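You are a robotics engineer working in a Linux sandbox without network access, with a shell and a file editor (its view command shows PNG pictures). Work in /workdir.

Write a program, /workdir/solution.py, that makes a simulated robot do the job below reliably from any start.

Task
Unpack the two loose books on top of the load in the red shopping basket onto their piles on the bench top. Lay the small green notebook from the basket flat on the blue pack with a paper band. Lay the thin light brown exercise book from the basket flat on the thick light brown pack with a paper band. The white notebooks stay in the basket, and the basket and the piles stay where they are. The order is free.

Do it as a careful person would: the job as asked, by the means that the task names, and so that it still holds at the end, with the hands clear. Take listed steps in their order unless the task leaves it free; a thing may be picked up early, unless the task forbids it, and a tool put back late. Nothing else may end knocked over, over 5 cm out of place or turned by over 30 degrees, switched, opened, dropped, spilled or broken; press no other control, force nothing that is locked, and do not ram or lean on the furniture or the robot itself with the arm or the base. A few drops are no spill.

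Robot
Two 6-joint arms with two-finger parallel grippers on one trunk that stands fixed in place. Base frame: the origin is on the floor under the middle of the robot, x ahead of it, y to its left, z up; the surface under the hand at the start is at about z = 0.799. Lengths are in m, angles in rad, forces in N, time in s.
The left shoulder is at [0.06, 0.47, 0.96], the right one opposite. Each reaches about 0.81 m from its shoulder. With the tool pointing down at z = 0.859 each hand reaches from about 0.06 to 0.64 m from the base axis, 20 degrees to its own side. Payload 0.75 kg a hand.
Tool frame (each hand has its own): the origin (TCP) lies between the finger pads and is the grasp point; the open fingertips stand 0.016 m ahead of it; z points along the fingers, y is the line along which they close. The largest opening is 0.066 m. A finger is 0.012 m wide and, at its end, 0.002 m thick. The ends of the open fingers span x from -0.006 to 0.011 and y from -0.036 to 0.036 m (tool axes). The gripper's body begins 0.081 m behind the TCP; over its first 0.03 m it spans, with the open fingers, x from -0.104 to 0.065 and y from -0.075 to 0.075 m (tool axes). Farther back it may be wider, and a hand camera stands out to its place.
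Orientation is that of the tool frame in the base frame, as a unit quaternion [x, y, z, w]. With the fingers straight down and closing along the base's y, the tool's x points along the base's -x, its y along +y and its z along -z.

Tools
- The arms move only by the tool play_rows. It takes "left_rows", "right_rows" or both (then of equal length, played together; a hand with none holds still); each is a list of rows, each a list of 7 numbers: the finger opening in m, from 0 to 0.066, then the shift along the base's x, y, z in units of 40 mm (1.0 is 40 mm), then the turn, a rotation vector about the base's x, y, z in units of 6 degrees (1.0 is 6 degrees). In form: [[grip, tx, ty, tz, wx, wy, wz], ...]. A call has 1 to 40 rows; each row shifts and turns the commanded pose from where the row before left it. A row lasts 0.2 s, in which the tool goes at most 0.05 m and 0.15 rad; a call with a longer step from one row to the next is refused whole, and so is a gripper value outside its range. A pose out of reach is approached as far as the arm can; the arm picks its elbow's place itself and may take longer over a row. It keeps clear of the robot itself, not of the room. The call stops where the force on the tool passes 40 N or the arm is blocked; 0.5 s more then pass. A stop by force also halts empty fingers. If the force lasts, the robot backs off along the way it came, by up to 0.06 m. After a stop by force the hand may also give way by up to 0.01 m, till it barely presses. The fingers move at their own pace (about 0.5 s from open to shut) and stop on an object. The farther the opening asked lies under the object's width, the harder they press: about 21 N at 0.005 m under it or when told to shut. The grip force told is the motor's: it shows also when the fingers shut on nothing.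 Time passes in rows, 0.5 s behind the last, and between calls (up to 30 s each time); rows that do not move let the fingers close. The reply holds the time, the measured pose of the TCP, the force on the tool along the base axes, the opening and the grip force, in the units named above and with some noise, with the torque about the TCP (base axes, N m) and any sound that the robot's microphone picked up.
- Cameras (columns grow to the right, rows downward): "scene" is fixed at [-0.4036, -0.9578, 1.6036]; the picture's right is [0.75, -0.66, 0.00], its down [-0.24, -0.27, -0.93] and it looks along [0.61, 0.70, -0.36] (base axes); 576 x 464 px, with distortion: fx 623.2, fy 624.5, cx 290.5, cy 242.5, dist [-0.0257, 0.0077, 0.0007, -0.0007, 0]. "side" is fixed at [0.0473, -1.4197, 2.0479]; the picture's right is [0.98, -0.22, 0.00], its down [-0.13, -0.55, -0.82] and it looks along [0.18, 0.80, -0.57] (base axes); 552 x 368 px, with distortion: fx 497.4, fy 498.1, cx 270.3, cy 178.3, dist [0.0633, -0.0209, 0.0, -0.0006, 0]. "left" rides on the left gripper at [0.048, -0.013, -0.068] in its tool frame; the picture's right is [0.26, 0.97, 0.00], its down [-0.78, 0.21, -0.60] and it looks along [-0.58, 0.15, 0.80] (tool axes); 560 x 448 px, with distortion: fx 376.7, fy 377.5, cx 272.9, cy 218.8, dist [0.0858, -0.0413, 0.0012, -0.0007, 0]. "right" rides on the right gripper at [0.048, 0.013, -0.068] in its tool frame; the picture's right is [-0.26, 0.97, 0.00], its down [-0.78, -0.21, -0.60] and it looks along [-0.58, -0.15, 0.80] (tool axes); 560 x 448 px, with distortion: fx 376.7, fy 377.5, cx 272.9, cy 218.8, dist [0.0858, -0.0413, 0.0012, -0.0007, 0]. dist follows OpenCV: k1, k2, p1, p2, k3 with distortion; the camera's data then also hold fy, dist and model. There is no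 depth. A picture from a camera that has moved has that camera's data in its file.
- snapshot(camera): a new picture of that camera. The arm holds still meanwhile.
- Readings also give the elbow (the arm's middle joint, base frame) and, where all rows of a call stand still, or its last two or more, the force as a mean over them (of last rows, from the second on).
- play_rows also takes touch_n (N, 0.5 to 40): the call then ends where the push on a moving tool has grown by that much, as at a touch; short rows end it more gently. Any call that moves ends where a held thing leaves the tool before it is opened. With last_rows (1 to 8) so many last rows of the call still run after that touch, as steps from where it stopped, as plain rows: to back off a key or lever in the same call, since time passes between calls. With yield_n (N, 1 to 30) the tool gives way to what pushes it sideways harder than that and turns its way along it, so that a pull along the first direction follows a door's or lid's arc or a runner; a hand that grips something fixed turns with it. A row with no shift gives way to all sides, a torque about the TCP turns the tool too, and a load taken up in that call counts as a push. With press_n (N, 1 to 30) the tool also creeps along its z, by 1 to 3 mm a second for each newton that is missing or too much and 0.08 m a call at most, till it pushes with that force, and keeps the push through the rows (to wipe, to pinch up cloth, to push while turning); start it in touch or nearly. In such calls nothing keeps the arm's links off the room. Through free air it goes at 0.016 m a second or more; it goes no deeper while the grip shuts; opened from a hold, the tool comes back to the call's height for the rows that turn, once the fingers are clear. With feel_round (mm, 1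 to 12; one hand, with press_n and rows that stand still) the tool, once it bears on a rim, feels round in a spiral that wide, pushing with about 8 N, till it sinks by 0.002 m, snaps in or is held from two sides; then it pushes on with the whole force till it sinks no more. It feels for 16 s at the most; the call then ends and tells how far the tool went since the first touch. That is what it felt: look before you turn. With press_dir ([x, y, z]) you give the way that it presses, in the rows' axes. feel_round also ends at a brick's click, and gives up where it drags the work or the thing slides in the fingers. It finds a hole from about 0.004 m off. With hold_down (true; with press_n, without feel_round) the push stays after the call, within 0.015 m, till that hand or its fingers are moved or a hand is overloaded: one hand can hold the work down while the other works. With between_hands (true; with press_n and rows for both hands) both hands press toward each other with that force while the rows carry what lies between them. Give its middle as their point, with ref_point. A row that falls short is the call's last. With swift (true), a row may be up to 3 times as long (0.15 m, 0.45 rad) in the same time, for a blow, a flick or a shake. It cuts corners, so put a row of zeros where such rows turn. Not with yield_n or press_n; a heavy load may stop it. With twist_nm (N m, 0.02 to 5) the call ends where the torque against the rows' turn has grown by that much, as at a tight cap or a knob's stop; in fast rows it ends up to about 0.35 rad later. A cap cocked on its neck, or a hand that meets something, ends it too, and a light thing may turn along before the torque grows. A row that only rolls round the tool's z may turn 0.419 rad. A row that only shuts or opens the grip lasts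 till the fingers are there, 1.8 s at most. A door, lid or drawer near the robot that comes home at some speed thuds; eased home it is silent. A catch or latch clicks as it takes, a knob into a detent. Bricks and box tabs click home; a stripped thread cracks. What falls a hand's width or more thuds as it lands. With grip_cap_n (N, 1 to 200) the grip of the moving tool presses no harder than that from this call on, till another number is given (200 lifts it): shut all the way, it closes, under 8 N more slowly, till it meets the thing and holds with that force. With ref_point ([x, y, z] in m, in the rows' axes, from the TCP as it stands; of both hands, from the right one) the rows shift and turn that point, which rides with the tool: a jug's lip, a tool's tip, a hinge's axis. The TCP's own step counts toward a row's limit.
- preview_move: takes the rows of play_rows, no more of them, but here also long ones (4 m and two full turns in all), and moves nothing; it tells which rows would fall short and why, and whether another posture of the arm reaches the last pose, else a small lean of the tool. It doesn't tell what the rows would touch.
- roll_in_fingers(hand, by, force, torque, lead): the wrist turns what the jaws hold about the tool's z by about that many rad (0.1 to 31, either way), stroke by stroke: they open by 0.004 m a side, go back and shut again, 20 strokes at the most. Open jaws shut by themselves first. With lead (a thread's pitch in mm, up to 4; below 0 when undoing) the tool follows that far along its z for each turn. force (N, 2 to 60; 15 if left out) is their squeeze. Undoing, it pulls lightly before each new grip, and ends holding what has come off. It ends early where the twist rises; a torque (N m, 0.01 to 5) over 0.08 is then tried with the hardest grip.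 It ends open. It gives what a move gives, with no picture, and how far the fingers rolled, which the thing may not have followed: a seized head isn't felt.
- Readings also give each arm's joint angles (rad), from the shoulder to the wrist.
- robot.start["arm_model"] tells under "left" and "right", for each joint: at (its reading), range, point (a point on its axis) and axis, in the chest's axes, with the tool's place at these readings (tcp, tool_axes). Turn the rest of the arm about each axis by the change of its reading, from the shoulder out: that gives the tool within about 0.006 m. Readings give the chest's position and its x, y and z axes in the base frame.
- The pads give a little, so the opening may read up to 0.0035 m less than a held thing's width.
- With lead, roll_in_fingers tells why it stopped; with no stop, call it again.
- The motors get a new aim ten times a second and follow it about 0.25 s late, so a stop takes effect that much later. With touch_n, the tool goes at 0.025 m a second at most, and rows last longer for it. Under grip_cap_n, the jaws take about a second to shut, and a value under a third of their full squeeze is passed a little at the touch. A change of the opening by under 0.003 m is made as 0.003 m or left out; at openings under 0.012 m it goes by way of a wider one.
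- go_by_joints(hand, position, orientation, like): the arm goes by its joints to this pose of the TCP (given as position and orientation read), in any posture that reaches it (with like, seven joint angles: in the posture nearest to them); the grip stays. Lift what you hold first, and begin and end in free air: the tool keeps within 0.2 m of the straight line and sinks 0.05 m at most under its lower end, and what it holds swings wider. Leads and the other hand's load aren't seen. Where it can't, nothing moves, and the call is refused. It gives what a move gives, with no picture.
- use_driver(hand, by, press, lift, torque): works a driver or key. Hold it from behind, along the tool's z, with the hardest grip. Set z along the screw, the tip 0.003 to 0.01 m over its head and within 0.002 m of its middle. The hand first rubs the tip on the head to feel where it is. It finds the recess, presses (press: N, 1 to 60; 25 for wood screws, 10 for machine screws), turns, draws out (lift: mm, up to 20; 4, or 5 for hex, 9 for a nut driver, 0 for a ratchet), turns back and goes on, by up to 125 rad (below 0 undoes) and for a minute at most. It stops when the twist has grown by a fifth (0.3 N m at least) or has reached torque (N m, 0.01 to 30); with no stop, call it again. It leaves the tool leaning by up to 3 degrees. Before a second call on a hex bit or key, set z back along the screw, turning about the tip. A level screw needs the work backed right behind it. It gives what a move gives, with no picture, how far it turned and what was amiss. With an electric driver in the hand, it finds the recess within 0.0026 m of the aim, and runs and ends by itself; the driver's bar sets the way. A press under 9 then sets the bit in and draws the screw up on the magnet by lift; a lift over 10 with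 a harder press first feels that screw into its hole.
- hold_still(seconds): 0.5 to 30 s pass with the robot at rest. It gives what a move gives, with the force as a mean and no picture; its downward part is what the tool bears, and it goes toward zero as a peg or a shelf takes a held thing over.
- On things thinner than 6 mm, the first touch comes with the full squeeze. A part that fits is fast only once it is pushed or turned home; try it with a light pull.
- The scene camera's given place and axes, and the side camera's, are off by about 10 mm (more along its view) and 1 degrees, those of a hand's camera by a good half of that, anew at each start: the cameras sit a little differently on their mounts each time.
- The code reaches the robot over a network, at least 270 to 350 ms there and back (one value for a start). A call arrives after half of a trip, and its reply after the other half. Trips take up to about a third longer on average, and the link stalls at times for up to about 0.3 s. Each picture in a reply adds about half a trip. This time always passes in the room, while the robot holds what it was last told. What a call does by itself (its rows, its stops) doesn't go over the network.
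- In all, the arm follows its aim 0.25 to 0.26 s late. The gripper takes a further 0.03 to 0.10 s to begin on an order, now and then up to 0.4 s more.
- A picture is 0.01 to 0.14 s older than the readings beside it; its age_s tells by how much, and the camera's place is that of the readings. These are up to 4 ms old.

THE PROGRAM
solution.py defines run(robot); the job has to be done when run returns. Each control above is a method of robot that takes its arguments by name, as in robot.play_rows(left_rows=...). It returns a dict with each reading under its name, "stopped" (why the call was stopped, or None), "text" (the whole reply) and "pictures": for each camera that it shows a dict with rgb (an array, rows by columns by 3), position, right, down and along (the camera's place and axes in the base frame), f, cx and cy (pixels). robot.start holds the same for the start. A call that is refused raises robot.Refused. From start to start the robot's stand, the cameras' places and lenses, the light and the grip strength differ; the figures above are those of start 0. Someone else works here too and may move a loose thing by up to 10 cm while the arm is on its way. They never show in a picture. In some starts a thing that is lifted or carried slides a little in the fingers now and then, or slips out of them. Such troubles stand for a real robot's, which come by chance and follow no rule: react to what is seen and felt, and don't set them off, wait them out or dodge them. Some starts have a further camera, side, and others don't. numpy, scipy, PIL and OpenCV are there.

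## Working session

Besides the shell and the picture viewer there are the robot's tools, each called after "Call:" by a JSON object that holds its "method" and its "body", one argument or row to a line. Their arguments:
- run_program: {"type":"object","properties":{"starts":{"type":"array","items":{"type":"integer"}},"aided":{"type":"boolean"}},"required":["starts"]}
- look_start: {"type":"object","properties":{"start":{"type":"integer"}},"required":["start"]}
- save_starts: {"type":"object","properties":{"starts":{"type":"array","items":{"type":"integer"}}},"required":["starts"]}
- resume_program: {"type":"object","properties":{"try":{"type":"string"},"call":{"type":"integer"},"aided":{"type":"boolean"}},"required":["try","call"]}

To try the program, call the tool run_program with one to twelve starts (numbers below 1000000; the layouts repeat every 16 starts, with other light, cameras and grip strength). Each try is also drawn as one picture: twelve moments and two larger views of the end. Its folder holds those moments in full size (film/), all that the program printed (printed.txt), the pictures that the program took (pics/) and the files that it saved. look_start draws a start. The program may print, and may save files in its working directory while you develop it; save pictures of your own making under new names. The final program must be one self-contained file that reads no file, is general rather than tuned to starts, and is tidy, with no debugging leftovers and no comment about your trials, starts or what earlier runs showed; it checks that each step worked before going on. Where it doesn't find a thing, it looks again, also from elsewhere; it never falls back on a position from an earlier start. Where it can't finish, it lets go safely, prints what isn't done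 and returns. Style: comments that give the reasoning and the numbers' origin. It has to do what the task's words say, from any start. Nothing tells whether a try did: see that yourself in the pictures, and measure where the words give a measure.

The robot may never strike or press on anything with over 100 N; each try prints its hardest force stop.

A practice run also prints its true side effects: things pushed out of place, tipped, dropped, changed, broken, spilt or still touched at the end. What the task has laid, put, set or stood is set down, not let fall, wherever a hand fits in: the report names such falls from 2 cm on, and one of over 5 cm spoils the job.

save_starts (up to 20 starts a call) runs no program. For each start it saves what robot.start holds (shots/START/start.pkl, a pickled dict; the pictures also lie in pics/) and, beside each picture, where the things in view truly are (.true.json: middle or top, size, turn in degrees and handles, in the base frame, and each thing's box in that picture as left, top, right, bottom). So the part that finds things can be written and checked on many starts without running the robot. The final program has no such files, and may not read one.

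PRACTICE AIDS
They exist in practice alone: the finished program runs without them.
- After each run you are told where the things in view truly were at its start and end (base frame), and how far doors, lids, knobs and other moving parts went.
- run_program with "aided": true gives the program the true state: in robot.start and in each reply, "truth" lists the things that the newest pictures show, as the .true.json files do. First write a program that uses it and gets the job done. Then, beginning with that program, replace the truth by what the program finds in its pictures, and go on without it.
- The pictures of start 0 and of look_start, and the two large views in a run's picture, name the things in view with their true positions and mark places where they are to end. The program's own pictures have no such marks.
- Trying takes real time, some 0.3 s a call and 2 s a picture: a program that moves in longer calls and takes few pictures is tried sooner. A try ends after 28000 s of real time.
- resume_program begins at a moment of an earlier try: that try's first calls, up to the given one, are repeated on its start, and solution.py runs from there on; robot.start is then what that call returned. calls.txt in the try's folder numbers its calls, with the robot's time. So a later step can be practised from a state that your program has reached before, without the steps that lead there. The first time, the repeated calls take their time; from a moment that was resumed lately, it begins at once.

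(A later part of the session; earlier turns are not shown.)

```bash
cd /workdir && cat build.sh && cat src/a_head.py && cat src/b_vision.py
```

```text
#!/bin/bash
cd /workdir; cat src/a_head.py src/b_vision.py src/c_hand.py src/d_job.py > solution.py
[ "$1" = final ] || cat src/z_dev.py >> solution.py
python3 -m py_compile solution.py
"""Unpack the two loose books from the shopping basket onto their packs."""
from collections import namedtuple
from itertools import combinations, product

import cv2
import numpy as np
from scipy.linalg import block_diag
from scipy.spatial.transform import Rotation

DEG = np.pi / 180
UP = np.array([0.0, 0.0, 1.0])

# From the robot's data sheet.
WIDE = 0.066            # largest opening
TIP_AHEAD = 0.016       # fingertips ahead of the TCP
BENCH = 0.8             # rough height of the bench; only bounds the search
LOAD = BENCH + 0.39
PILES = BENCH + 0.13
ON_TOP = np.pi / 2
MOVING = [0, 1, 3, 4, 5, 6]     # the third of the seven listed joints is a dummy

# The wedge-shaped finger, as its outline shows in the hand cameras.
TIP_ASIDE = 0.0037      # middle of the tip along the tool's x
TIP_HALF = 0.005        # half width of the tip
TIP_THICK = 0.0013
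BACK_SLOPE = 0.43       # growth of the thickness per length
FACE_SLOPE = 0.076      # the inner face recedes by this much per length
FLANK_SLOPES = (0.21, 0.30)     # growth of the width towards the tool's +x and -x
TIP = np.array([TIP_ASIDE, 0.0, TIP_AHEAD])


# ---------------------------------------------------------------- geometry

def unit(v):
    return v / np.linalg.norm(v, axis=-1, keepdims=True)


def turn(vector):
    return Rotation.from_rotvec(vector).as_matrix()


def turn_between(start, end):
    """Rotation vector, in base axes, that takes one orientation to another."""
    return Rotation.from_matrix(end @ start.T).as_rotvec()


def heading(yaw):
    return np.array([np.cos(yaw), np.sin(yaw), 0.0])


def wrap(angle, period=2 * np.pi):
    return (angle + period / 2) % period - period / 2


class Cover:
    """The top face of a book or pack: middle (3), tilt (2), yaw, length, width."""

    def __init__(self, numbers, towards=None):
        """With towards, the length is taken along the side that points most nearly that way."""
        self.middle = np.array(numbers[:3])
        self.tilt = float(np.hypot(*numbers[3:5]))
        self.yaw, self.length, self.width = numbers[5:]
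        quarters = 0 if towards is None else round((towards - self.yaw) / (np.pi / 2))
        self.yaw += quarters * np.pi / 2
        if quarters % 2:
            self.length, self.width = self.width, self.length
        self.axes = turn([*numbers[3:5], 0]) @ turn(self.yaw * UP)

    def point(self, along, across=0.0, above=0.0):
        return self.middle + self.axes @ [along, across, above]

    def corners(self):
        """Anticlockwise from above, so that edges 0 to 3 are near, right, far and left."""
        return np.array([self.point(a * self.length / 2, b * self.width / 2)
                         for a, b in ((-1, 1), (-1, -1), (1, -1), (1, 1))])


# ---------------------------------------------------------------- pictures

def greenness(tone):
    return tone[..., 1] - 0.35 * np.maximum(tone[..., 2] - 0.1, 0)


def brownness(tone):
    # The red basket is warm too, but lacks green.
    return 0.25 * tone[..., 2] + 2 * np.minimum(tone[..., 1], 0)


def blueness(tone):
    return -0.45 * tone[..., 2]


# The sizes are those of ordinary stationery (A5, and a square school book). They are only
# first guesses, which the pictures correct. spread is how much the tone (see Picture) of one
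# cover varies through print, grain and shade.
Thing = namedtuple("Thing", "name hue spread length width doubt thick banded")
NOTEBOOK = Thing("green notebook", greenness, (0.3, 0.05, 0.12), 0.21, 0.15, 0.03, 0.010, False)
EXERCISE = Thing("exercise book", brownness, (0.3, 0.07, 0.22), 0.185, 0.18, 0.07, 0.005, False)
BLUE_PACK = Thing("blue pack", blueness, (0.3, 0.07, 0.12), 0.21, 0.15, 0.03, 0.04, True)
BROWN_PACK = Thing("brown pack", brownness, (0.3, 0.07, 0.22), 0.21, 0.15, 0.03, 0.04, True)


def sample(image, pixels):
    """Interpolated values of an image at pixel positions (..., n, 2)."""
    pixels = np.asarray(pixels, np.float32)
    values = cv2.remap(image, pixels.reshape(-1, pixels.shape[-2], 2), None,
                       cv2.INTER_LINEAR, borderMode=cv2.BORDER_REPLICATE)
    return values.reshape(pixels.shape[:-1] + image.shape[2:])


def square(size):
    return np.ones((size, size), np.uint8)


class Picture:
    """One picture with its lens, and with the camera's place as it is read."""

    DARK = np.log(70)   # covers are lighter than this, fingers and handles darker

    def __init__(self, data):
        self.rgb = np.asarray(data["rgb"], np.float32)
        self.size = np.array(self.rgb.shape[1::-1])
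        self.lens = np.array([[data["f"], 0, data["cx"]],
                              [0, data.get("fy", data["f"]), data["cy"]], [0, 0, 1.0]])
        self.distortion = np.array(data.get("dist", np.zeros(5)), float)
        self.place = np.array(data["position"], float)
        self.axes = Rotation.from_matrix(
            np.column_stack([data["right"], data["down"], data["along"]])).as_matrix()
        # Tone is lightness, green against magenta and warm against cool, in logarithms:
        # exposure and colour cast then only shift it. The 12 calms the grain in the dark.
        r, g, b = np.moveaxis(np.log(cv2.GaussianBlur(self.rgb, (0, 0), 0.8) + 12), 2, 0)
        self.tone = np.dstack([(r + g + b) / 3, g - (r + b) / 2, r - b])
        self.clear = np.zeros(r.shape, np.uint8)
        self.clear[6:-6, 6:-6] = 1

    def pixels(self, points):
        """Pixels of points given in the camera's frame."""
        flat = points[..., :2] / np.maximum(points[..., 2:], 1e-3)
        # The lens polynomial holds only within the picture; the tangential terms are under
        # half a pixel.
        r2 = np.minimum((flat ** 2).sum(-1, keepdims=True), 1.2)
        k1, k2 = self.distortion[:2]
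        return flat * (1 + k1 * r2 + k2 * r2 ** 2) * np.diag(self.lens)[:2] + self.lens[:2, 2]

    def rays(self, pixels):
        flat = cv2.undistortPoints(np.asarray(pixels, float).reshape(-1, 1, 2),
                                   self.lens, self.distortion)[:, 0]
        return np.column_stack([flat, np.ones(len(flat))])

    def area(self, points):
        """Mask of the convex hull of points given in the camera's frame."""
        mask = np.zeros_like(self.clear)
        hull = cv2.convexHull(np.int32(np.clip(self.pixels(points), -1e4, 1e4)))
        return cv2.fillConvexPoly(mask, hull, 1)

    def hide(self, points):
        self.clear &= 1 - cv2.dilate(self.area(points), square(13))

    def patches(self, thing):
        """Outlines and areas of the patches that have the thing's colour.

        The colour cast is unknown, so a whole ladder of thresholds is tried. A paper band
        parts a pack's top, so for packs the patches come in pairs.
        """
        tone = cv2.GaussianBlur(self.tone, (0, 0), 1.0)
        hue = np.where((tone[..., 0] > self.DARK) & (self.clear > 0), thing.hue(tone), -1)
        for threshold in np.arange(0.02, 0.26, 0.02):
            mask = cv2.morphologyEx(np.uint8(hue > threshold), cv2.MORPH_OPEN, square(5))
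            outlines, _ = cv2.findContours(mask, cv2.RETR_LIST, cv2.CHAIN_APPROX_SIMPLE)
            # Outer outlines come out with a negative area, holes with a positive one.
            outlines = [o[:, 0] for o in outlines if cv2.contourArea(o, True) < -150]
            outlines = sorted(outlines, key=cv2.contourArea)[-6:]
            for group in combinations(outlines, 2 if thing.banded else 1):
                yield group

    def likeness(self, thing, corners):
        """How well each pixel matches the tone of the cover expected at these corners."""
        near = cv2.dilate(self.area(corners), square(15))
        tones = self.tone[(near > 0) & (self.tone[..., 0] > self.DARK)]
        if len(tones) < 200:
            return np.zeros(self.clear.shape, np.float32)
        hue = thing.hue(tones)
        typical = np.median(tones[hue > np.percentile(hue, 95) - 0.05], axis=0)
        distance = (((self.tone - typical) / thing.spread) ** 2).sum(-1)
        return np.float32(1 / (1 + (distance / 2) ** 2))

    def edge_pixels(self, start, end):
        """Pixels, 4 apart, along the part of an edge that falls in the picture."""
        points = start + np.linspace(0.02, 0.98, 400)[:, None] * (end - start)
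        pixels = self.pixels(points)
        pixels = pixels[(points[:, 2] > 0.02) & ((pixels > 0) & (pixels < self.size)).all(1)]
        if len(pixels) < 2:
            return pixels
        run = np.append(0, np.cumsum(np.linalg.norm(np.diff(pixels, axis=0), axis=1)))
        return pixels[np.searchsorted(run, np.arange(0, run[-1], 4))]

    def find_edge(self, pixels, reach, likeness):
        """The straight edge, up to reach from the expected pixels, where the cover ends.

        Returns the rays to its two ends and the number of points that bear it out.
        """
        along = unit(pixels[-1] - pixels[0])
        outward = np.array([-along[1], along[0]])
        offsets = np.arange(-reach, reach + 1)
        grid = pixels[:, None] + offsets[:, None] * outward
        drop = sample(np.float32(self.clear), grid) * np.mean(
            [sample(likeness, grid - k * outward) - sample(likeness, grid + k * outward)
             for k in (1, 2.5, 4)], axis=0)
        # Vote over offset and slant (9 degrees at the most).
        count = len(pixels)
        most = int(min(reach, 0.32 * count))
        slants = np.arange(-most, most + 1)[:, None, None] * np.linspace(-1, 1, count)
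        lines = np.clip(np.rint(np.arange(len(offsets))[:, None] + slants), 0, 2 * reach)
        lines = lines.astype(int).reshape(-1, count)
        # Of two lines that are about as good, the inner one is the cover's own edge, and the
        # outer one belongs to what lies under it.
        votes = drop[np.arange(count), lines].sum(1) * (1 - 0.004 * lines.mean(1))
        line = lines[votes.argmax()]
        found = grid[np.arange(count), line][drop[np.arange(count), line] > 0.3]
        if len(found) < 6:
            return None, 0
        # Move each point to where the colours on its two sides are mixed half and half.
        across = np.arange(-4, 4.1, 0.5)[:, None] * outward
        for _ in range(2):
            profile = np.mean([sample(self.rgb, found[:, None] + across + k * along)
                               for k in range(-2, 3)], axis=0)
            profile -= profile[:, -3:].mean(1, keepdims=True)
            step = profile[:, :3].mean(1, keepdims=True)
            share = (profile * step).sum(-1) / ((step ** 2).sum(-1) + 1e-6)
            found = found + 0.5 * (np.clip(share[:, 3:-3], 0, 1) - 0.5).sum(1)[:, None] * outward
        focal = self.lens[0, 0]
        flat = self.rays(found)[:, :2] * focal
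        way, through = cv2.fitLine(np.float32(flat), cv2.DIST_HUBER, 0.5, 0.01, 0.001).reshape(2, 2)
        run = ((flat - through) @ way)[np.abs((flat - through) @ [-way[1], way[0]]) < 1.2]
        if len(run) < 6:
            return None, 0
        ends = (through + np.outer([run.min(), run.max()], way)) / focal
        return np.column_stack([ends, [1, 1]]), len(run)


def candidates(picture, place, axes, thing, length, width):
    """Level rectangles of the thing's colour and shape, the best first, as cover numbers.

    A patch is cast onto a level plane 1 m under the camera; the size that the cover should
    have then tells its distance.
    """
    found = []
    for outlines in picture.patches(thing):
        rays = [picture.rays(outline) @ axes.T for outline in outlines]
        if max(ray[:, 2].max() for ray in rays) > -0.05:
            continue
        flats = [np.float32(ray[:, :2] / -ray[:, 2:]) for ray in rays]
        middle, sides, angle = cv2.minAreaRect(np.vstack(flats))
        areas = [cv2.contourArea(flat) for flat in flats]
        # The band hides about a seventh of a pack, and lies well inside its ends.
        fill = sum(areas) / (sides[0] * sides[1]) / (0.86 if thing.banded else 1)
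        depth = np.sqrt(length * width / (sides[0] * sides[1]))
        middle = place + depth * np.array([*middle, -1])
        if fill < 0.65 or min(areas) < 0.15 * sum(areas) or not 0.1 < middle[0] < 0.85:
            continue
        if abs(middle[1]) > 0.7 or not BENCH - 0.1 < middle[2] < BENCH + 0.5:
            continue
        for yaw, ratio in ((angle, sides[0] / sides[1]), (angle + 90, sides[1] / sides[0])):
            misshape = abs(np.log(ratio * width / length))
            if misshape < 0.3:
                found.append((abs(1 - fill) + 0.5 * misshape,
                              np.array([*middle, 0, 0, wrap(yaw * DEG, np.pi), length, width])))
    distinct = []
    for _, numbers in sorted(found, key=lambda item: item[0]):
        if all(np.linalg.norm(numbers[:3] - other[:3]) > 0.02 for other in distinct):
            distinct.append(numbers)
    return distinct[:3]


def plain_edges(thing, cover, eye):
    """The edges of a cover that cannot be mistaken from this place."""
    if not thing.banded:
        return [0, 1, 2, 3]
    along, across, above = (eye - cover.middle) @ cover.axes
    halves = np.tile([cover.length, cover.width], 2) / 2
    outside = np.array([-along, -across, along, across]) - halves
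    # A pack's tall spine has the colour of its top, so a long side counts only while it faces
    # away. In a view flatter than 30 degrees the band comes close to the far end.
    return np.flatnonzero(np.where(halves < halves.max(), outside < 0, above > -0.6 * outside))


def finger_points(opening, side, back):
    """The four corners of a finger's section, that far behind its tip, in the tool frame."""
    return np.array([[TIP_ASIDE + x, side * (opening / 2 + y), TIP_AHEAD - back]
                     for x in (TIP_HALF + FLANK_SLOPES[0] * back, -TIP_HALF - FLANK_SLOPES[1] * back)
                     for y in (TIP_THICK + BACK_SLOPE * back, FACE_SLOPE * back)])


def seat_of_camera(pictures, seat, axes):
    """Where a hand camera sits in the tool frame, from the outline of the open fingers.

    The given seat is off by several millimetres, more than the room under a book. The
    fingers are the one dark shape that all of the hand's pictures share.
    """
    picture = pictures[0]
    points, normals = [], []
    for side in (-1, 1):
        tip, root = ((finger_points(WIDE, side, back) - seat) @ axes for back in (0, 0.018))
        inside = picture.pixels(np.vstack([tip, root])).mean(0)
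        for start, end in ((root[0], tip[0]), (tip[1], tip[3]), (tip[3], root[3])):
            points.append(start + np.linspace(0.08, 0.92, 10)[:, None] * (end - start))
            pixels = picture.pixels(points[-1])
            normal = unit((pixels[-1] - pixels[0])[::-1] * [1, -1])
            normals += 10 * [normal * np.sign(normal @ (pixels.mean(0) - inside))]
    points, normals = np.vstack(points), np.array(normals)
    light = np.log(np.max([each.rgb.max(2) for each in pictures], axis=0) + 12)
    shift = np.zeros(3)
    # A coarse grid and a fine one; the error is largest along the view.
    for span, count, blur in ((0.013, 27, 2.5), (0.0015, 13, 0.8)):
        steps = np.linspace(-span, span, count)
        shifts = shift + np.stack(np.meshgrid(steps, steps, 2 * steps), -1).reshape(-1, 3)
        pixels = picture.pixels(points - shifts[:, None])
        soft = cv2.GaussianBlur(light, (0, 0), blur)
        rise = sample(soft, pixels + blur * normals) - sample(soft, pixels - blur * normals)
        unlikely = 0.01 * ((shifts / [0.004, 0.004, 0.009]) ** 2).sum(1)
        shift = shifts[(np.tanh(rise / 0.25).mean(1) - unlikely * (blur > 1)).argmax()]
    return seat + axes @ shift


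# ---------------------------------------------------------------- estimate

class Estimate:
    """One Gaussian over all unknowns: the covers, and the errors of the arms' readings."""

    def __init__(self):
        self.mean = np.zeros(0)
        self.covariance = np.zeros((0, 0))
        self.slots = {}

    def __contains__(self, name):
        return name in self.slots

    def __getitem__(self, name):
        return self.mean[self.slots[name]]

    def add(self, name, mean, covariance):
        self.slots[name] = len(self.mean) + np.arange(len(mean))
        self.mean = np.append(self.mean, mean)
        self.covariance = block_diag(self.covariance, covariance)

    def loosen(self, name, spread):
        slot = self.slots[name]
        self.covariance[slot, slot] += np.square(spread)

    def relocate(self, thing, middle, yaw, doubt, height_doubt):
        """Notes that a cover now lies level at about this place."""
        self.mean[self.slots[thing.name][:6]] = [*middle, 0, 0, yaw]
        # It may have turned by as much as moves its corners half as far as its middle.
        self.loosen(thing.name, [doubt, doubt, height_doubt, 0.2 * DEG, 0.2 * DEG, 4 * doubt, 0, 0])

    def copy(self):
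        other = Estimate()
        other.take(self)
        return other

    def take(self, other):
        self.mean, self.covariance = other.mean.copy(), other.covariance.copy()
        self.slots = dict(other.slots)

    def slope(self, names, function):
        """Value and Jacobian of a function of the named unknowns."""
        value = function(*(self[name] for name in names))
        jacobian = np.zeros((len(value), len(self.mean)))
        for index in np.concatenate([self.slots[name] for name in names]):
            self.mean[index] += 1e-6
            jacobian[:, index] = (function(*(self[name] for name in names)) - value) / 1e-6
            self.mean[index] -= 1e-6
        return value, jacobian

    def updated(self, names, residuals):
        """The estimate given that the residuals are unit noise, and their chi-square.

        This is an iterated Kalman update.
        """
        new = self.copy()
        for _ in range(4):
            value, jacobian = new.slope(names, residuals)
            surprise = jacobian @ (new.mean - self.mean) - value
            weight = np.linalg.inv(jacobian @ self.covariance @ jacobian.T + np.eye(len(value)))
            gain = self.covariance @ jacobian.T @ weight
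            new.mean = self.mean + gain @ surprise
        kept = np.eye(len(self.mean)) - gain @ jacobian
        new.covariance = kept @ self.covariance @ kept.T + gain @ gain.T
        return new, surprise @ weight @ surprise
```

```bash
cd /workdir && cat src/c_hand.py && cat src/z_dev.py
```

```text
# ---------------------------------------------------------------- arms

class Trouble(Exception):
    """A step did not work."""


# Rough joint angles that pick one of an arm's postures. With the forearm rolled a quarter
# turn the wrist swings the level tool sideways: outwards from an arm that reaches in to the
# middle (AHEAD), or inwards from an arm that stands out to its side (INWARD).
AHEAD = np.array([1.1, 0.0, 0, 1.5, 1.57, -1.1, 0.0])
INWARD = np.array([-0.4, 0.2, 0, 1.9, 1.3, 1.7, -0.6])


class Hand:
    """One arm with its gripper and camera. Its poses are those of the fingertips' middle,
    corrected by the estimated errors of the readings."""

    def __init__(self, robot, name, estimate):
        self.robot, self.name, self.estimate = robot, name, estimate
        self.inward = 1 if name == "right" else -1      # sign of y towards the middle
        self.model = robot.start["arm_model"][name]
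        self.chest = np.array(robot.start["chest position"])
        self.shoulder = self.chest + self.model["point"][1]
        self.grip = WIDE
        # The errors are mostly offsets of the joints, largest in the wrist. What is left is
        # a shift (base axes) and a turn (tool axes).
        spread = [0.3 * DEG] * 3 + [1.7 * DEG] * 3 + [0.003] * 3 + [0.6 * DEG] * 3
        estimate.add(name, np.zeros(12), np.diag(np.square(spread)))
        self.joints = np.array(robot.start[name + "_joint angles"])
        self.read(robot.start)
        first = Picture(robot.start["pictures"][name])
        self.given_seat = self.read_axes.T @ (first.place - self.read_place)
        self.camera_axes = self.read_axes.T @ first.axes
        self.seat = self.given_seat
        self.finger_pictures = [first]

    def read(self, reply):
        joints = np.array(reply[self.name + "_joint angles"])
        # Play and sag change as the arm moves: about 1.3 mm and 0.2 degrees over one radian.
        wander = np.sqrt(np.linalg.norm(joints - self.joints))
        self.estimate.loosen(self.name, wander * np.repeat([0, 0, 0.0013, 0.2 * DEG], 3))
        self.joints = joints
        self.read_place = np.array(reply[self.name + "_position"])
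        self.read_axes = Rotation.from_quat(reply[self.name + "_orientation"]).as_matrix()
        self.opening = reply[self.name + "_opening"]
        self.jacobian = self.forward(joints)[2]
        if reply.get("stopped"):
            raise Trouble("the %s arm was stopped: %s" % (self.name, reply["stopped"]))

    # Kinematics

    def forward(self, joints):
        """Place and axes of the TCP at these joint angles, and the Jacobian."""
        axes, shift, hinges = np.eye(3), self.chest, []
        for i in MOVING:
            point, axis = np.array(self.model["point"][i]), unit(np.array(self.model["axis"][i]))
            hinges.append((shift + axes @ point, axes @ axis))
            swing = turn(axis * (joints[i] - self.model["at"][i]))
            shift, axes = shift + axes @ (point - swing @ point), axes @ swing
        place = shift + axes @ self.model["tcp"]
        jacobian = np.array([[*np.cross(axis, place - point), *axis] for point, axis in hinges]).T
        tool = Rotation.from_matrix(np.transpose(self.model["tool_axes"])).as_matrix()
        return place, axes @ tool, jacobian

    def inverse(self, tip, axes, like, room=0.04):
        """Joint readings that truly give this pose, or None if it is not within reach with
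        that much room left in every joint."""
        errors = self.estimate[self.name]
        place, axes = tip - axes @ TIP - errors[6:9], axes @ turn(-errors[9:])
        joints = np.array(like, float)
        for _ in range(60):
            here, facing, jacobian = self.forward(joints)
            miss = np.append(place - here, turn_between(facing, axes))
            if np.abs(miss).max() < 2e-4:
                break
            step = np.linalg.solve(jacobian.T @ jacobian + 1e-4 * np.eye(6), jacobian.T @ miss)
            joints[MOVING] += step / max(1, np.abs(step).max() / 0.3)
        else:
            return None
        joints[MOVING] -= errors[:6]
        low, high = np.transpose(self.model["range"])
        left = np.minimum(joints - low, high - joints)[MOVING].min()
        # A nearly straight elbow gains little reach by turning, so it needs much more room.
        return joints if left > room and joints[3] > 7 * room else None

    def tcp(self, errors):
        """True place and axes of the TCP, given the errors of the readings."""
        twist = self.jacobian @ errors[:6]
        return (self.read_place + twist[:3] + errors[6:9],
                turn(twist[3:]) @ self.read_axes @ turn(errors[9:]))

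    @property
    def axes(self):
        return self.tcp(self.estimate[self.name])[1]

    @property
    def tip(self):
        place, axes = self.tcp(self.estimate[self.name])
        return place + axes @ TIP

    def level(self, yaw, pitch=0.0, roll=0.0):
        """Tool axes pointing along yaw and down by pitch. Without roll one finger lies over
        the other, and the camera is on the upper side of the grip."""
        ahead = np.cos(pitch) * heading(yaw) - np.sin(pitch) * UP
        aside = self.inward * heading(yaw + np.pi / 2)
        return turn(self.inward * roll * ahead) @ np.column_stack(
            [aside, np.cross(ahead, aside), ahead])

    # Motion

    def play(self, steps):
        """Plays (opening, shift, turn) steps in the rows' units of 40 mm and 6 degrees."""
        rows = [[float(x) for x in (grip, *shift / 0.04, *spin / (6 * DEG))]
                for grip, shift, spin in steps]
        for first in range(0, len(rows), 40):
            reply = self.robot.play_rows(**{self.name + "_rows": rows[first:first + 40]})
            self.read(reply)
            if "approached as far as the arm can" in reply["text"]:
                raise Trouble("the %s arm fell short" % self.name)

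    def shift(self, shift, spin=(0, 0, 0), pace=0.02):
        """A straight move from the commanded pose, by pace metres a row."""
        shift, spin = np.asarray(shift, float), np.asarray(spin, float)
        count = int(max(np.linalg.norm(shift) / pace, np.linalg.norm(spin) / 0.1)) + 1
        self.play(count * [(self.grip, shift / count, spin / count)])

        self.grip = opening
        self.play(2 * [(opening, np.zeros(3), np.zeros(3))])

    def move(self, tip, axes=None, pace=0.02):
        """A straight move. It starts from the readings, so it also takes out the sag."""
        spin = np.zeros(3) if axes is None else turn_between(self.axes, axes)
        lever = self.axes @ TIP
        self.shift(tip - self.tip + lever - turn(spin) @ lever, spin, pace)

    def settle(self, tip, axes=None, within=0.002, tries=5, pace=0.02):
        """Repeats a move till the joints' friction no longer holds the tool off its goal."""
        for _ in range(tries):
            self.move(tip, axes, pace)
            if (np.abs(tip - self.tip) < within).all():
                return True
        return False

    def first_in_reach(self, options, pose, like):
        """The first of the options whose pose leaves the joints room for corrections."""
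        for option in options:
            if self.inverse(*pose(option), like, room=0.1) is not None:
                return option
        raise Trouble("the %s arm does not reach" % self.name)

    def swing(self, joints):
        """Goes to joint angles along a straight line in joint space."""
        place, axes, _ = self.forward(joints)
        try:
            self.read(self.robot.go_by_joints(
                hand=self.name, position=place.tolist(), like=np.asarray(joints).tolist(),
                orientation=Rotation.from_matrix(axes).as_quat().tolist()))
        except self.robot.Refused:
            # Long swings are refused for bulging too far; their halves bulge less.
            if np.abs(joints - self.joints).max() < 0.2:
                raise Trouble("the %s arm finds no way" % self.name)
            self.swing((joints + self.joints) / 2)
            self.swing(joints)

    def go(self, tip, axes, like=None):
        joints = self.inverse(tip, axes, self.joints if like is None else like)
        if joints is None:
            raise Trouble("a pose is out of the %s arm's reach" % self.name)
        self.swing(joints)

    # Seeing

    def viewpoint(self, target, axes, distance):
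        """The tip's place from which the target shows between and above the open fingers."""
        sight = axes @ self.camera_axes @ unit(np.array([-0.03 * self.inward, -0.18, 1]))
        return target - distance * sight + axes @ (TIP - self.seat)

    def aim(self, target, distance, yaw, pitch, roll=0.0, like=None):
        """Points the camera at the target, from the nearest pose to the one asked that is in reach."""
        changes = product((0, -1, 1, -2, 2, -3, 3), (0, 1, 2), (0, -1, 1, -2))
        for sideways, steeper, farther in sorted(changes, key=np.linalg.norm):
            axes = self.level(yaw + 8 * DEG * sideways, pitch + 6 * DEG * steeper, roll)
            joints = self.inverse(self.viewpoint(target, axes, distance * 1.08 ** farther), axes,
                                  self.joints if like is None else like)
            if joints is not None:
                return self.swing(joints)
        raise Trouble("the %s camera gets no view" % self.name)

    def snapshot(self):
        picture = Picture(self.robot.snapshot(camera=self.name)["pictures"][self.name])
        # The picture carries the newest reading of the pose.
        self.read_axes = picture.axes @ self.camera_axes.T
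        self.read_place = picture.place - self.read_axes @ self.given_seat
        if self.grip == WIDE and len(self.finger_pictures) < 3:
            self.finger_pictures.append(picture)
            self.seat = seat_of_camera(self.finger_pictures, self.given_seat, self.camera_axes)
        for side in (-1, 1):
            points = np.vstack([finger_points(self.opening, side, back) for back in (0, 0.07)])
            picture.hide((points - self.seat) @ self.camera_axes)
        return picture

    def camera(self, errors):
        place, axes = self.tcp(errors)
        return place + axes @ self.seat, axes @ self.camera_axes

    def seen(self, errors, numbers):
        """A cover's corners in the camera's frame."""
        place, axes = self.camera(errors)
        return (Cover(numbers).corners() - place) @ axes

    def fit(self, estimate, thing, picture, fewest=2):
        """Refines the estimate by the cover's edges in this picture.

        Returns None if the cover is not where the estimate has it.
        """
        names = (self.name, thing.name)
        eye, cover = self.camera(estimate[self.name])[0], Cover(estimate[thing.name])
        edges = plain_edges(thing, cover, eye)
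        # An edge is found to about a pixel, but the books of a pack lie some 2 mm out of line.
        ragged = 0.002 * thing.banded * picture.lens[0, 0] / np.linalg.norm(cover.middle - eye)

        def misses(lines, noise=1.0):
            """Distances in pixels from the ends of the lines to the cover's edges."""
            def function(errors, numbers):
                corners = self.seen(errors, numbers)
                planes = np.cross(corners, np.roll(corners, -1, axis=0))
                planes *= picture.lens[0, 0] / np.linalg.norm(planes[:, :2], axis=1)[:, None]
                return np.concatenate([ends @ planes[k] for k, ends in lines.items()]) / noise
            return function

        best = estimate
        for last in (False, False, True):
            corners = self.seen(best[self.name], best[thing.name])
            likeness = picture.likeness(thing, corners)
            lines, lost = {}, 0
            for k in edges:
                pixels = picture.edge_pixels(corners[k], corners[(k + 1) % 4])
                if len(pixels) < 8:
                    continue
                _, slope = best.slope(names, misses({k: picture.rays(pixels[[0, -1]])}))
                doubt = np.sqrt(np.diag(slope @ best.covariance @ slope.T).max())
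                ends, support = picture.find_edge(pixels, int(min(8 + 3 * doubt, 35)), likeness)
                due = sample(picture.clear, pixels).sum()
                if ends is not None and support > 0.3 * due:
                    lines[k] = ends
                elif due >= 15:
                    lost += 1
            if len(lines) < fewest or (last and lost > thing.banded):
                return None
            best, misfit = estimate.updated(names, misses(lines, np.hypot(1, ragged)))
        self.last_fit = (lines, misfit)
        return best if misfit < 40 else None

    def track(self, thing, ignore=None):
        """Takes a picture; tells whether the thing is still in place, and refines that place.

        ignore holds the corners of an area in which its edges cannot be made out.
        """
        picture = self.snapshot()
        if ignore is not None:
            place, axes = self.camera(self.estimate[self.name])
            picture.hide((ignore - place) @ axes)
        return self.adopt(self.fit(self.estimate, thing, picture, 2 if ignore is None else 1))

    def spot(self, thing):
        """Takes a picture and searches all of it; tells whether the thing was found."""
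        picture = self.snapshot()
        known = thing.name in self.estimate
        size = self.estimate[thing.name][6:] if known else np.array([thing.length, thing.width])
        for numbers in candidates(picture, *self.camera(self.estimate[self.name]), thing, *size):
            if thing.length < 1.1 * thing.width:
                numbers[5] = wrap(numbers[5], np.pi / 2)
            trial = self.estimate.copy()
            if not known:
                # Sizes vary mostly by a common factor.
                trial.add(thing.name, numbers, block_diag(
                    np.zeros((6, 6)),
                    thing.doubt ** 2 * (np.outer(size, size) + 0.2 * np.diag(size ** 2))))
            trial.relocate(thing, numbers[:3], numbers[5], 0.05, 0.05)
            if self.adopt(self.fit(trial, thing, picture, fewest=3)):
                return True
        return False

    def adopt(self, fitted):
        if fitted is not None:
            self.estimate.take(fitted)
        return fitted is not None




# ================= development wrapper (not part of the final program)
import pickle as _pk, sys as _sys, traceback as _tb
_run = run
class _Logged:
    def __init__(s, robot):
        s._r = robot; s.start = robot.start; s.Refused = robot.Refused; s.log = [('start', {}, robot.start)]
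    def __getattr__(s, name):
        def call(**kw):
            try: r = getattr(s._r, name)(**kw)
            except s.Refused as e:
                s.log.append((name, kw, {'refused': str(e)})); print('   #%d refused %s' % (len(s.log) - 1, e)); raise
            s.log.append((name, kw, r))
            for k in r:
                if k not in _KNOWN and not k.startswith(('left_', 'right_')) and 'joints allow' not in k: print('   #%d %s: %s' % (len(s.log) - 1, k, r[k]))
            for hn in ('left', 'right'):
                if 0.003 < r.get(hn + '_opening', 1) < 0.016 and r[hn + '_finger_force'] < 15: print('   #%d DIP %s %s %s' % (len(s.log) - 1, hn, r[hn + '_opening'], r[hn + '_finger_force']))
            if r.get('stopped'): print('   #%d STOP %s' % (len(s.log) - 1, r['stopped']))
            return r
        return call
_KNOWN = {'stopped', 'text', 't', 'chest position', 'chest axes', 'truth', 'pictures', 'taken'}
_NAMES = {'green notebook': 'small plain notebook', 'exercise book': 'exercise book', 'blue pack': 'small notebook pack of six', 'brown pack': 'exercise book pack of six'}
def truth(robot, thing):
    for _, _, r in reversed(robot.log[-1:]):
        T = r.get('truth') or []
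        if isinstance(T, dict): T = T['things']
        for t in T:
            if t['name'] == _NAMES[thing.name]: return 'T %.0f %.0f top %.0f yaw %.0f tilt %s L%.0f' % (t['centre'][0] * 1000, t['centre'][1] * 1000, t['foot_top_z'][1] * 1000, t['yaw'] + 90, t['tilt'], t['size'][1] * 1000)
    return ''
_fit = Hand.fit
def _fit2(s, estimate, thing, picture, *a, **k):
    s.last_fit = ({}, -1)
    r = _fit(s, estimate, thing, picture, *a, **k); e = r or estimate; x = e[thing.name]
    print('   #%d fit %s %s %s e%s chi %.0f' % (len(s.robot.log) - 1, s.name[0], thing.name[:5], 'ok' if r else 'FAIL', ''.join(map(str, s.last_fit[0])), s.last_fit[1]),
          '%.0f %.0f %.0f yaw %.1f %.0fx%.0f' % (*x[:3] * 1000, x[5] / DEG, *x[6:] * 1000), truth(s.robot, thing))
    im = np.uint8(picture.rgb).copy(); C = s.seen(e[s.name], x)
    for k in range(4):
        for p in picture.edge_pixels(C[k], C[(k + 1) % 4]): cv2.circle(im, (int(round(p[0])), int(round(p[1]))), 0, (0, 0, 255), 1)
    for ends in s.last_fit[0].values():
        for p in picture.pixels(ends): cv2.circle(im, (int(round(p[0])), int(round(p[1]))), 3, (0, 255, 0) if r else (255, 0, 255), 1)
    cv2.imwrite('fit_%03d.png' % (len(s.robot.log) - 1), im[..., ::-1])
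    return r
Hand.fit = _fit2
def _rel(h, book):
    T = h.robot.log[-1][2].get('truth') or []; T = T['things'] if isinstance(T, dict) else T
    for t in T:
        if t['name'] == _NAMES[book.name] and h.grip == 0: return 'rel %s %.0f' % (((t['centre'] - h.tip) @ h.axes * 1000).round(), wrap((t['yaw'] + 90) * DEG - np.arctan2(h.axes[1, 2], h.axes[0, 2])) / DEG)
    return ''
def _step(name):
    f = getattr(Errand, name)
    def g(s, *a, **k):
        try: return f(s, *a, **k)
        except Trouble as e: print('TROUBLE in', name, e); raise
        finally:
            h = s.hand
            if 'truth' in h.robot.start: h.robot.snapshot(camera=h.name)
            print('%s #%d t%.0f' % (name, len(h.robot.log) - 1, max(r.get('t', 0) for _, _, r in h.robot.log)), h.name[0], (h.tip * 1000).round(), 'open', h.opening, truth(h.robot, s.book), _rel(h, s.book))
    setattr(Errand, name, g)
for _n in ('pinch', 'draw_out', 'lift', 'carry', 'slide_in', 'set_down', 'let_go', 'push', 'recover'): _step(_n)
def run(robot):
    np.set_printoptions(precision=3, suppress=True, linewidth=200)
    L = _Logged(robot); so = _sys.stdout; _sys.stdout = open('out.txt', 'w')
    try: _run(L)
    except Exception: _tb.print_exc(file=_sys.stdout); print('CRASH', file=so)
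    finally:
        _sys.stdout.close(); _sys.stdout = so
        for _, _, r in L.log:
            for p in r.get('pictures', {}).values(): p['rgb'] = cv2.imencode('.png', np.asarray(p['rgb'], np.uint8))[1]
        _pk.dump(L.log, open('log.pkl', 'wb'))
```

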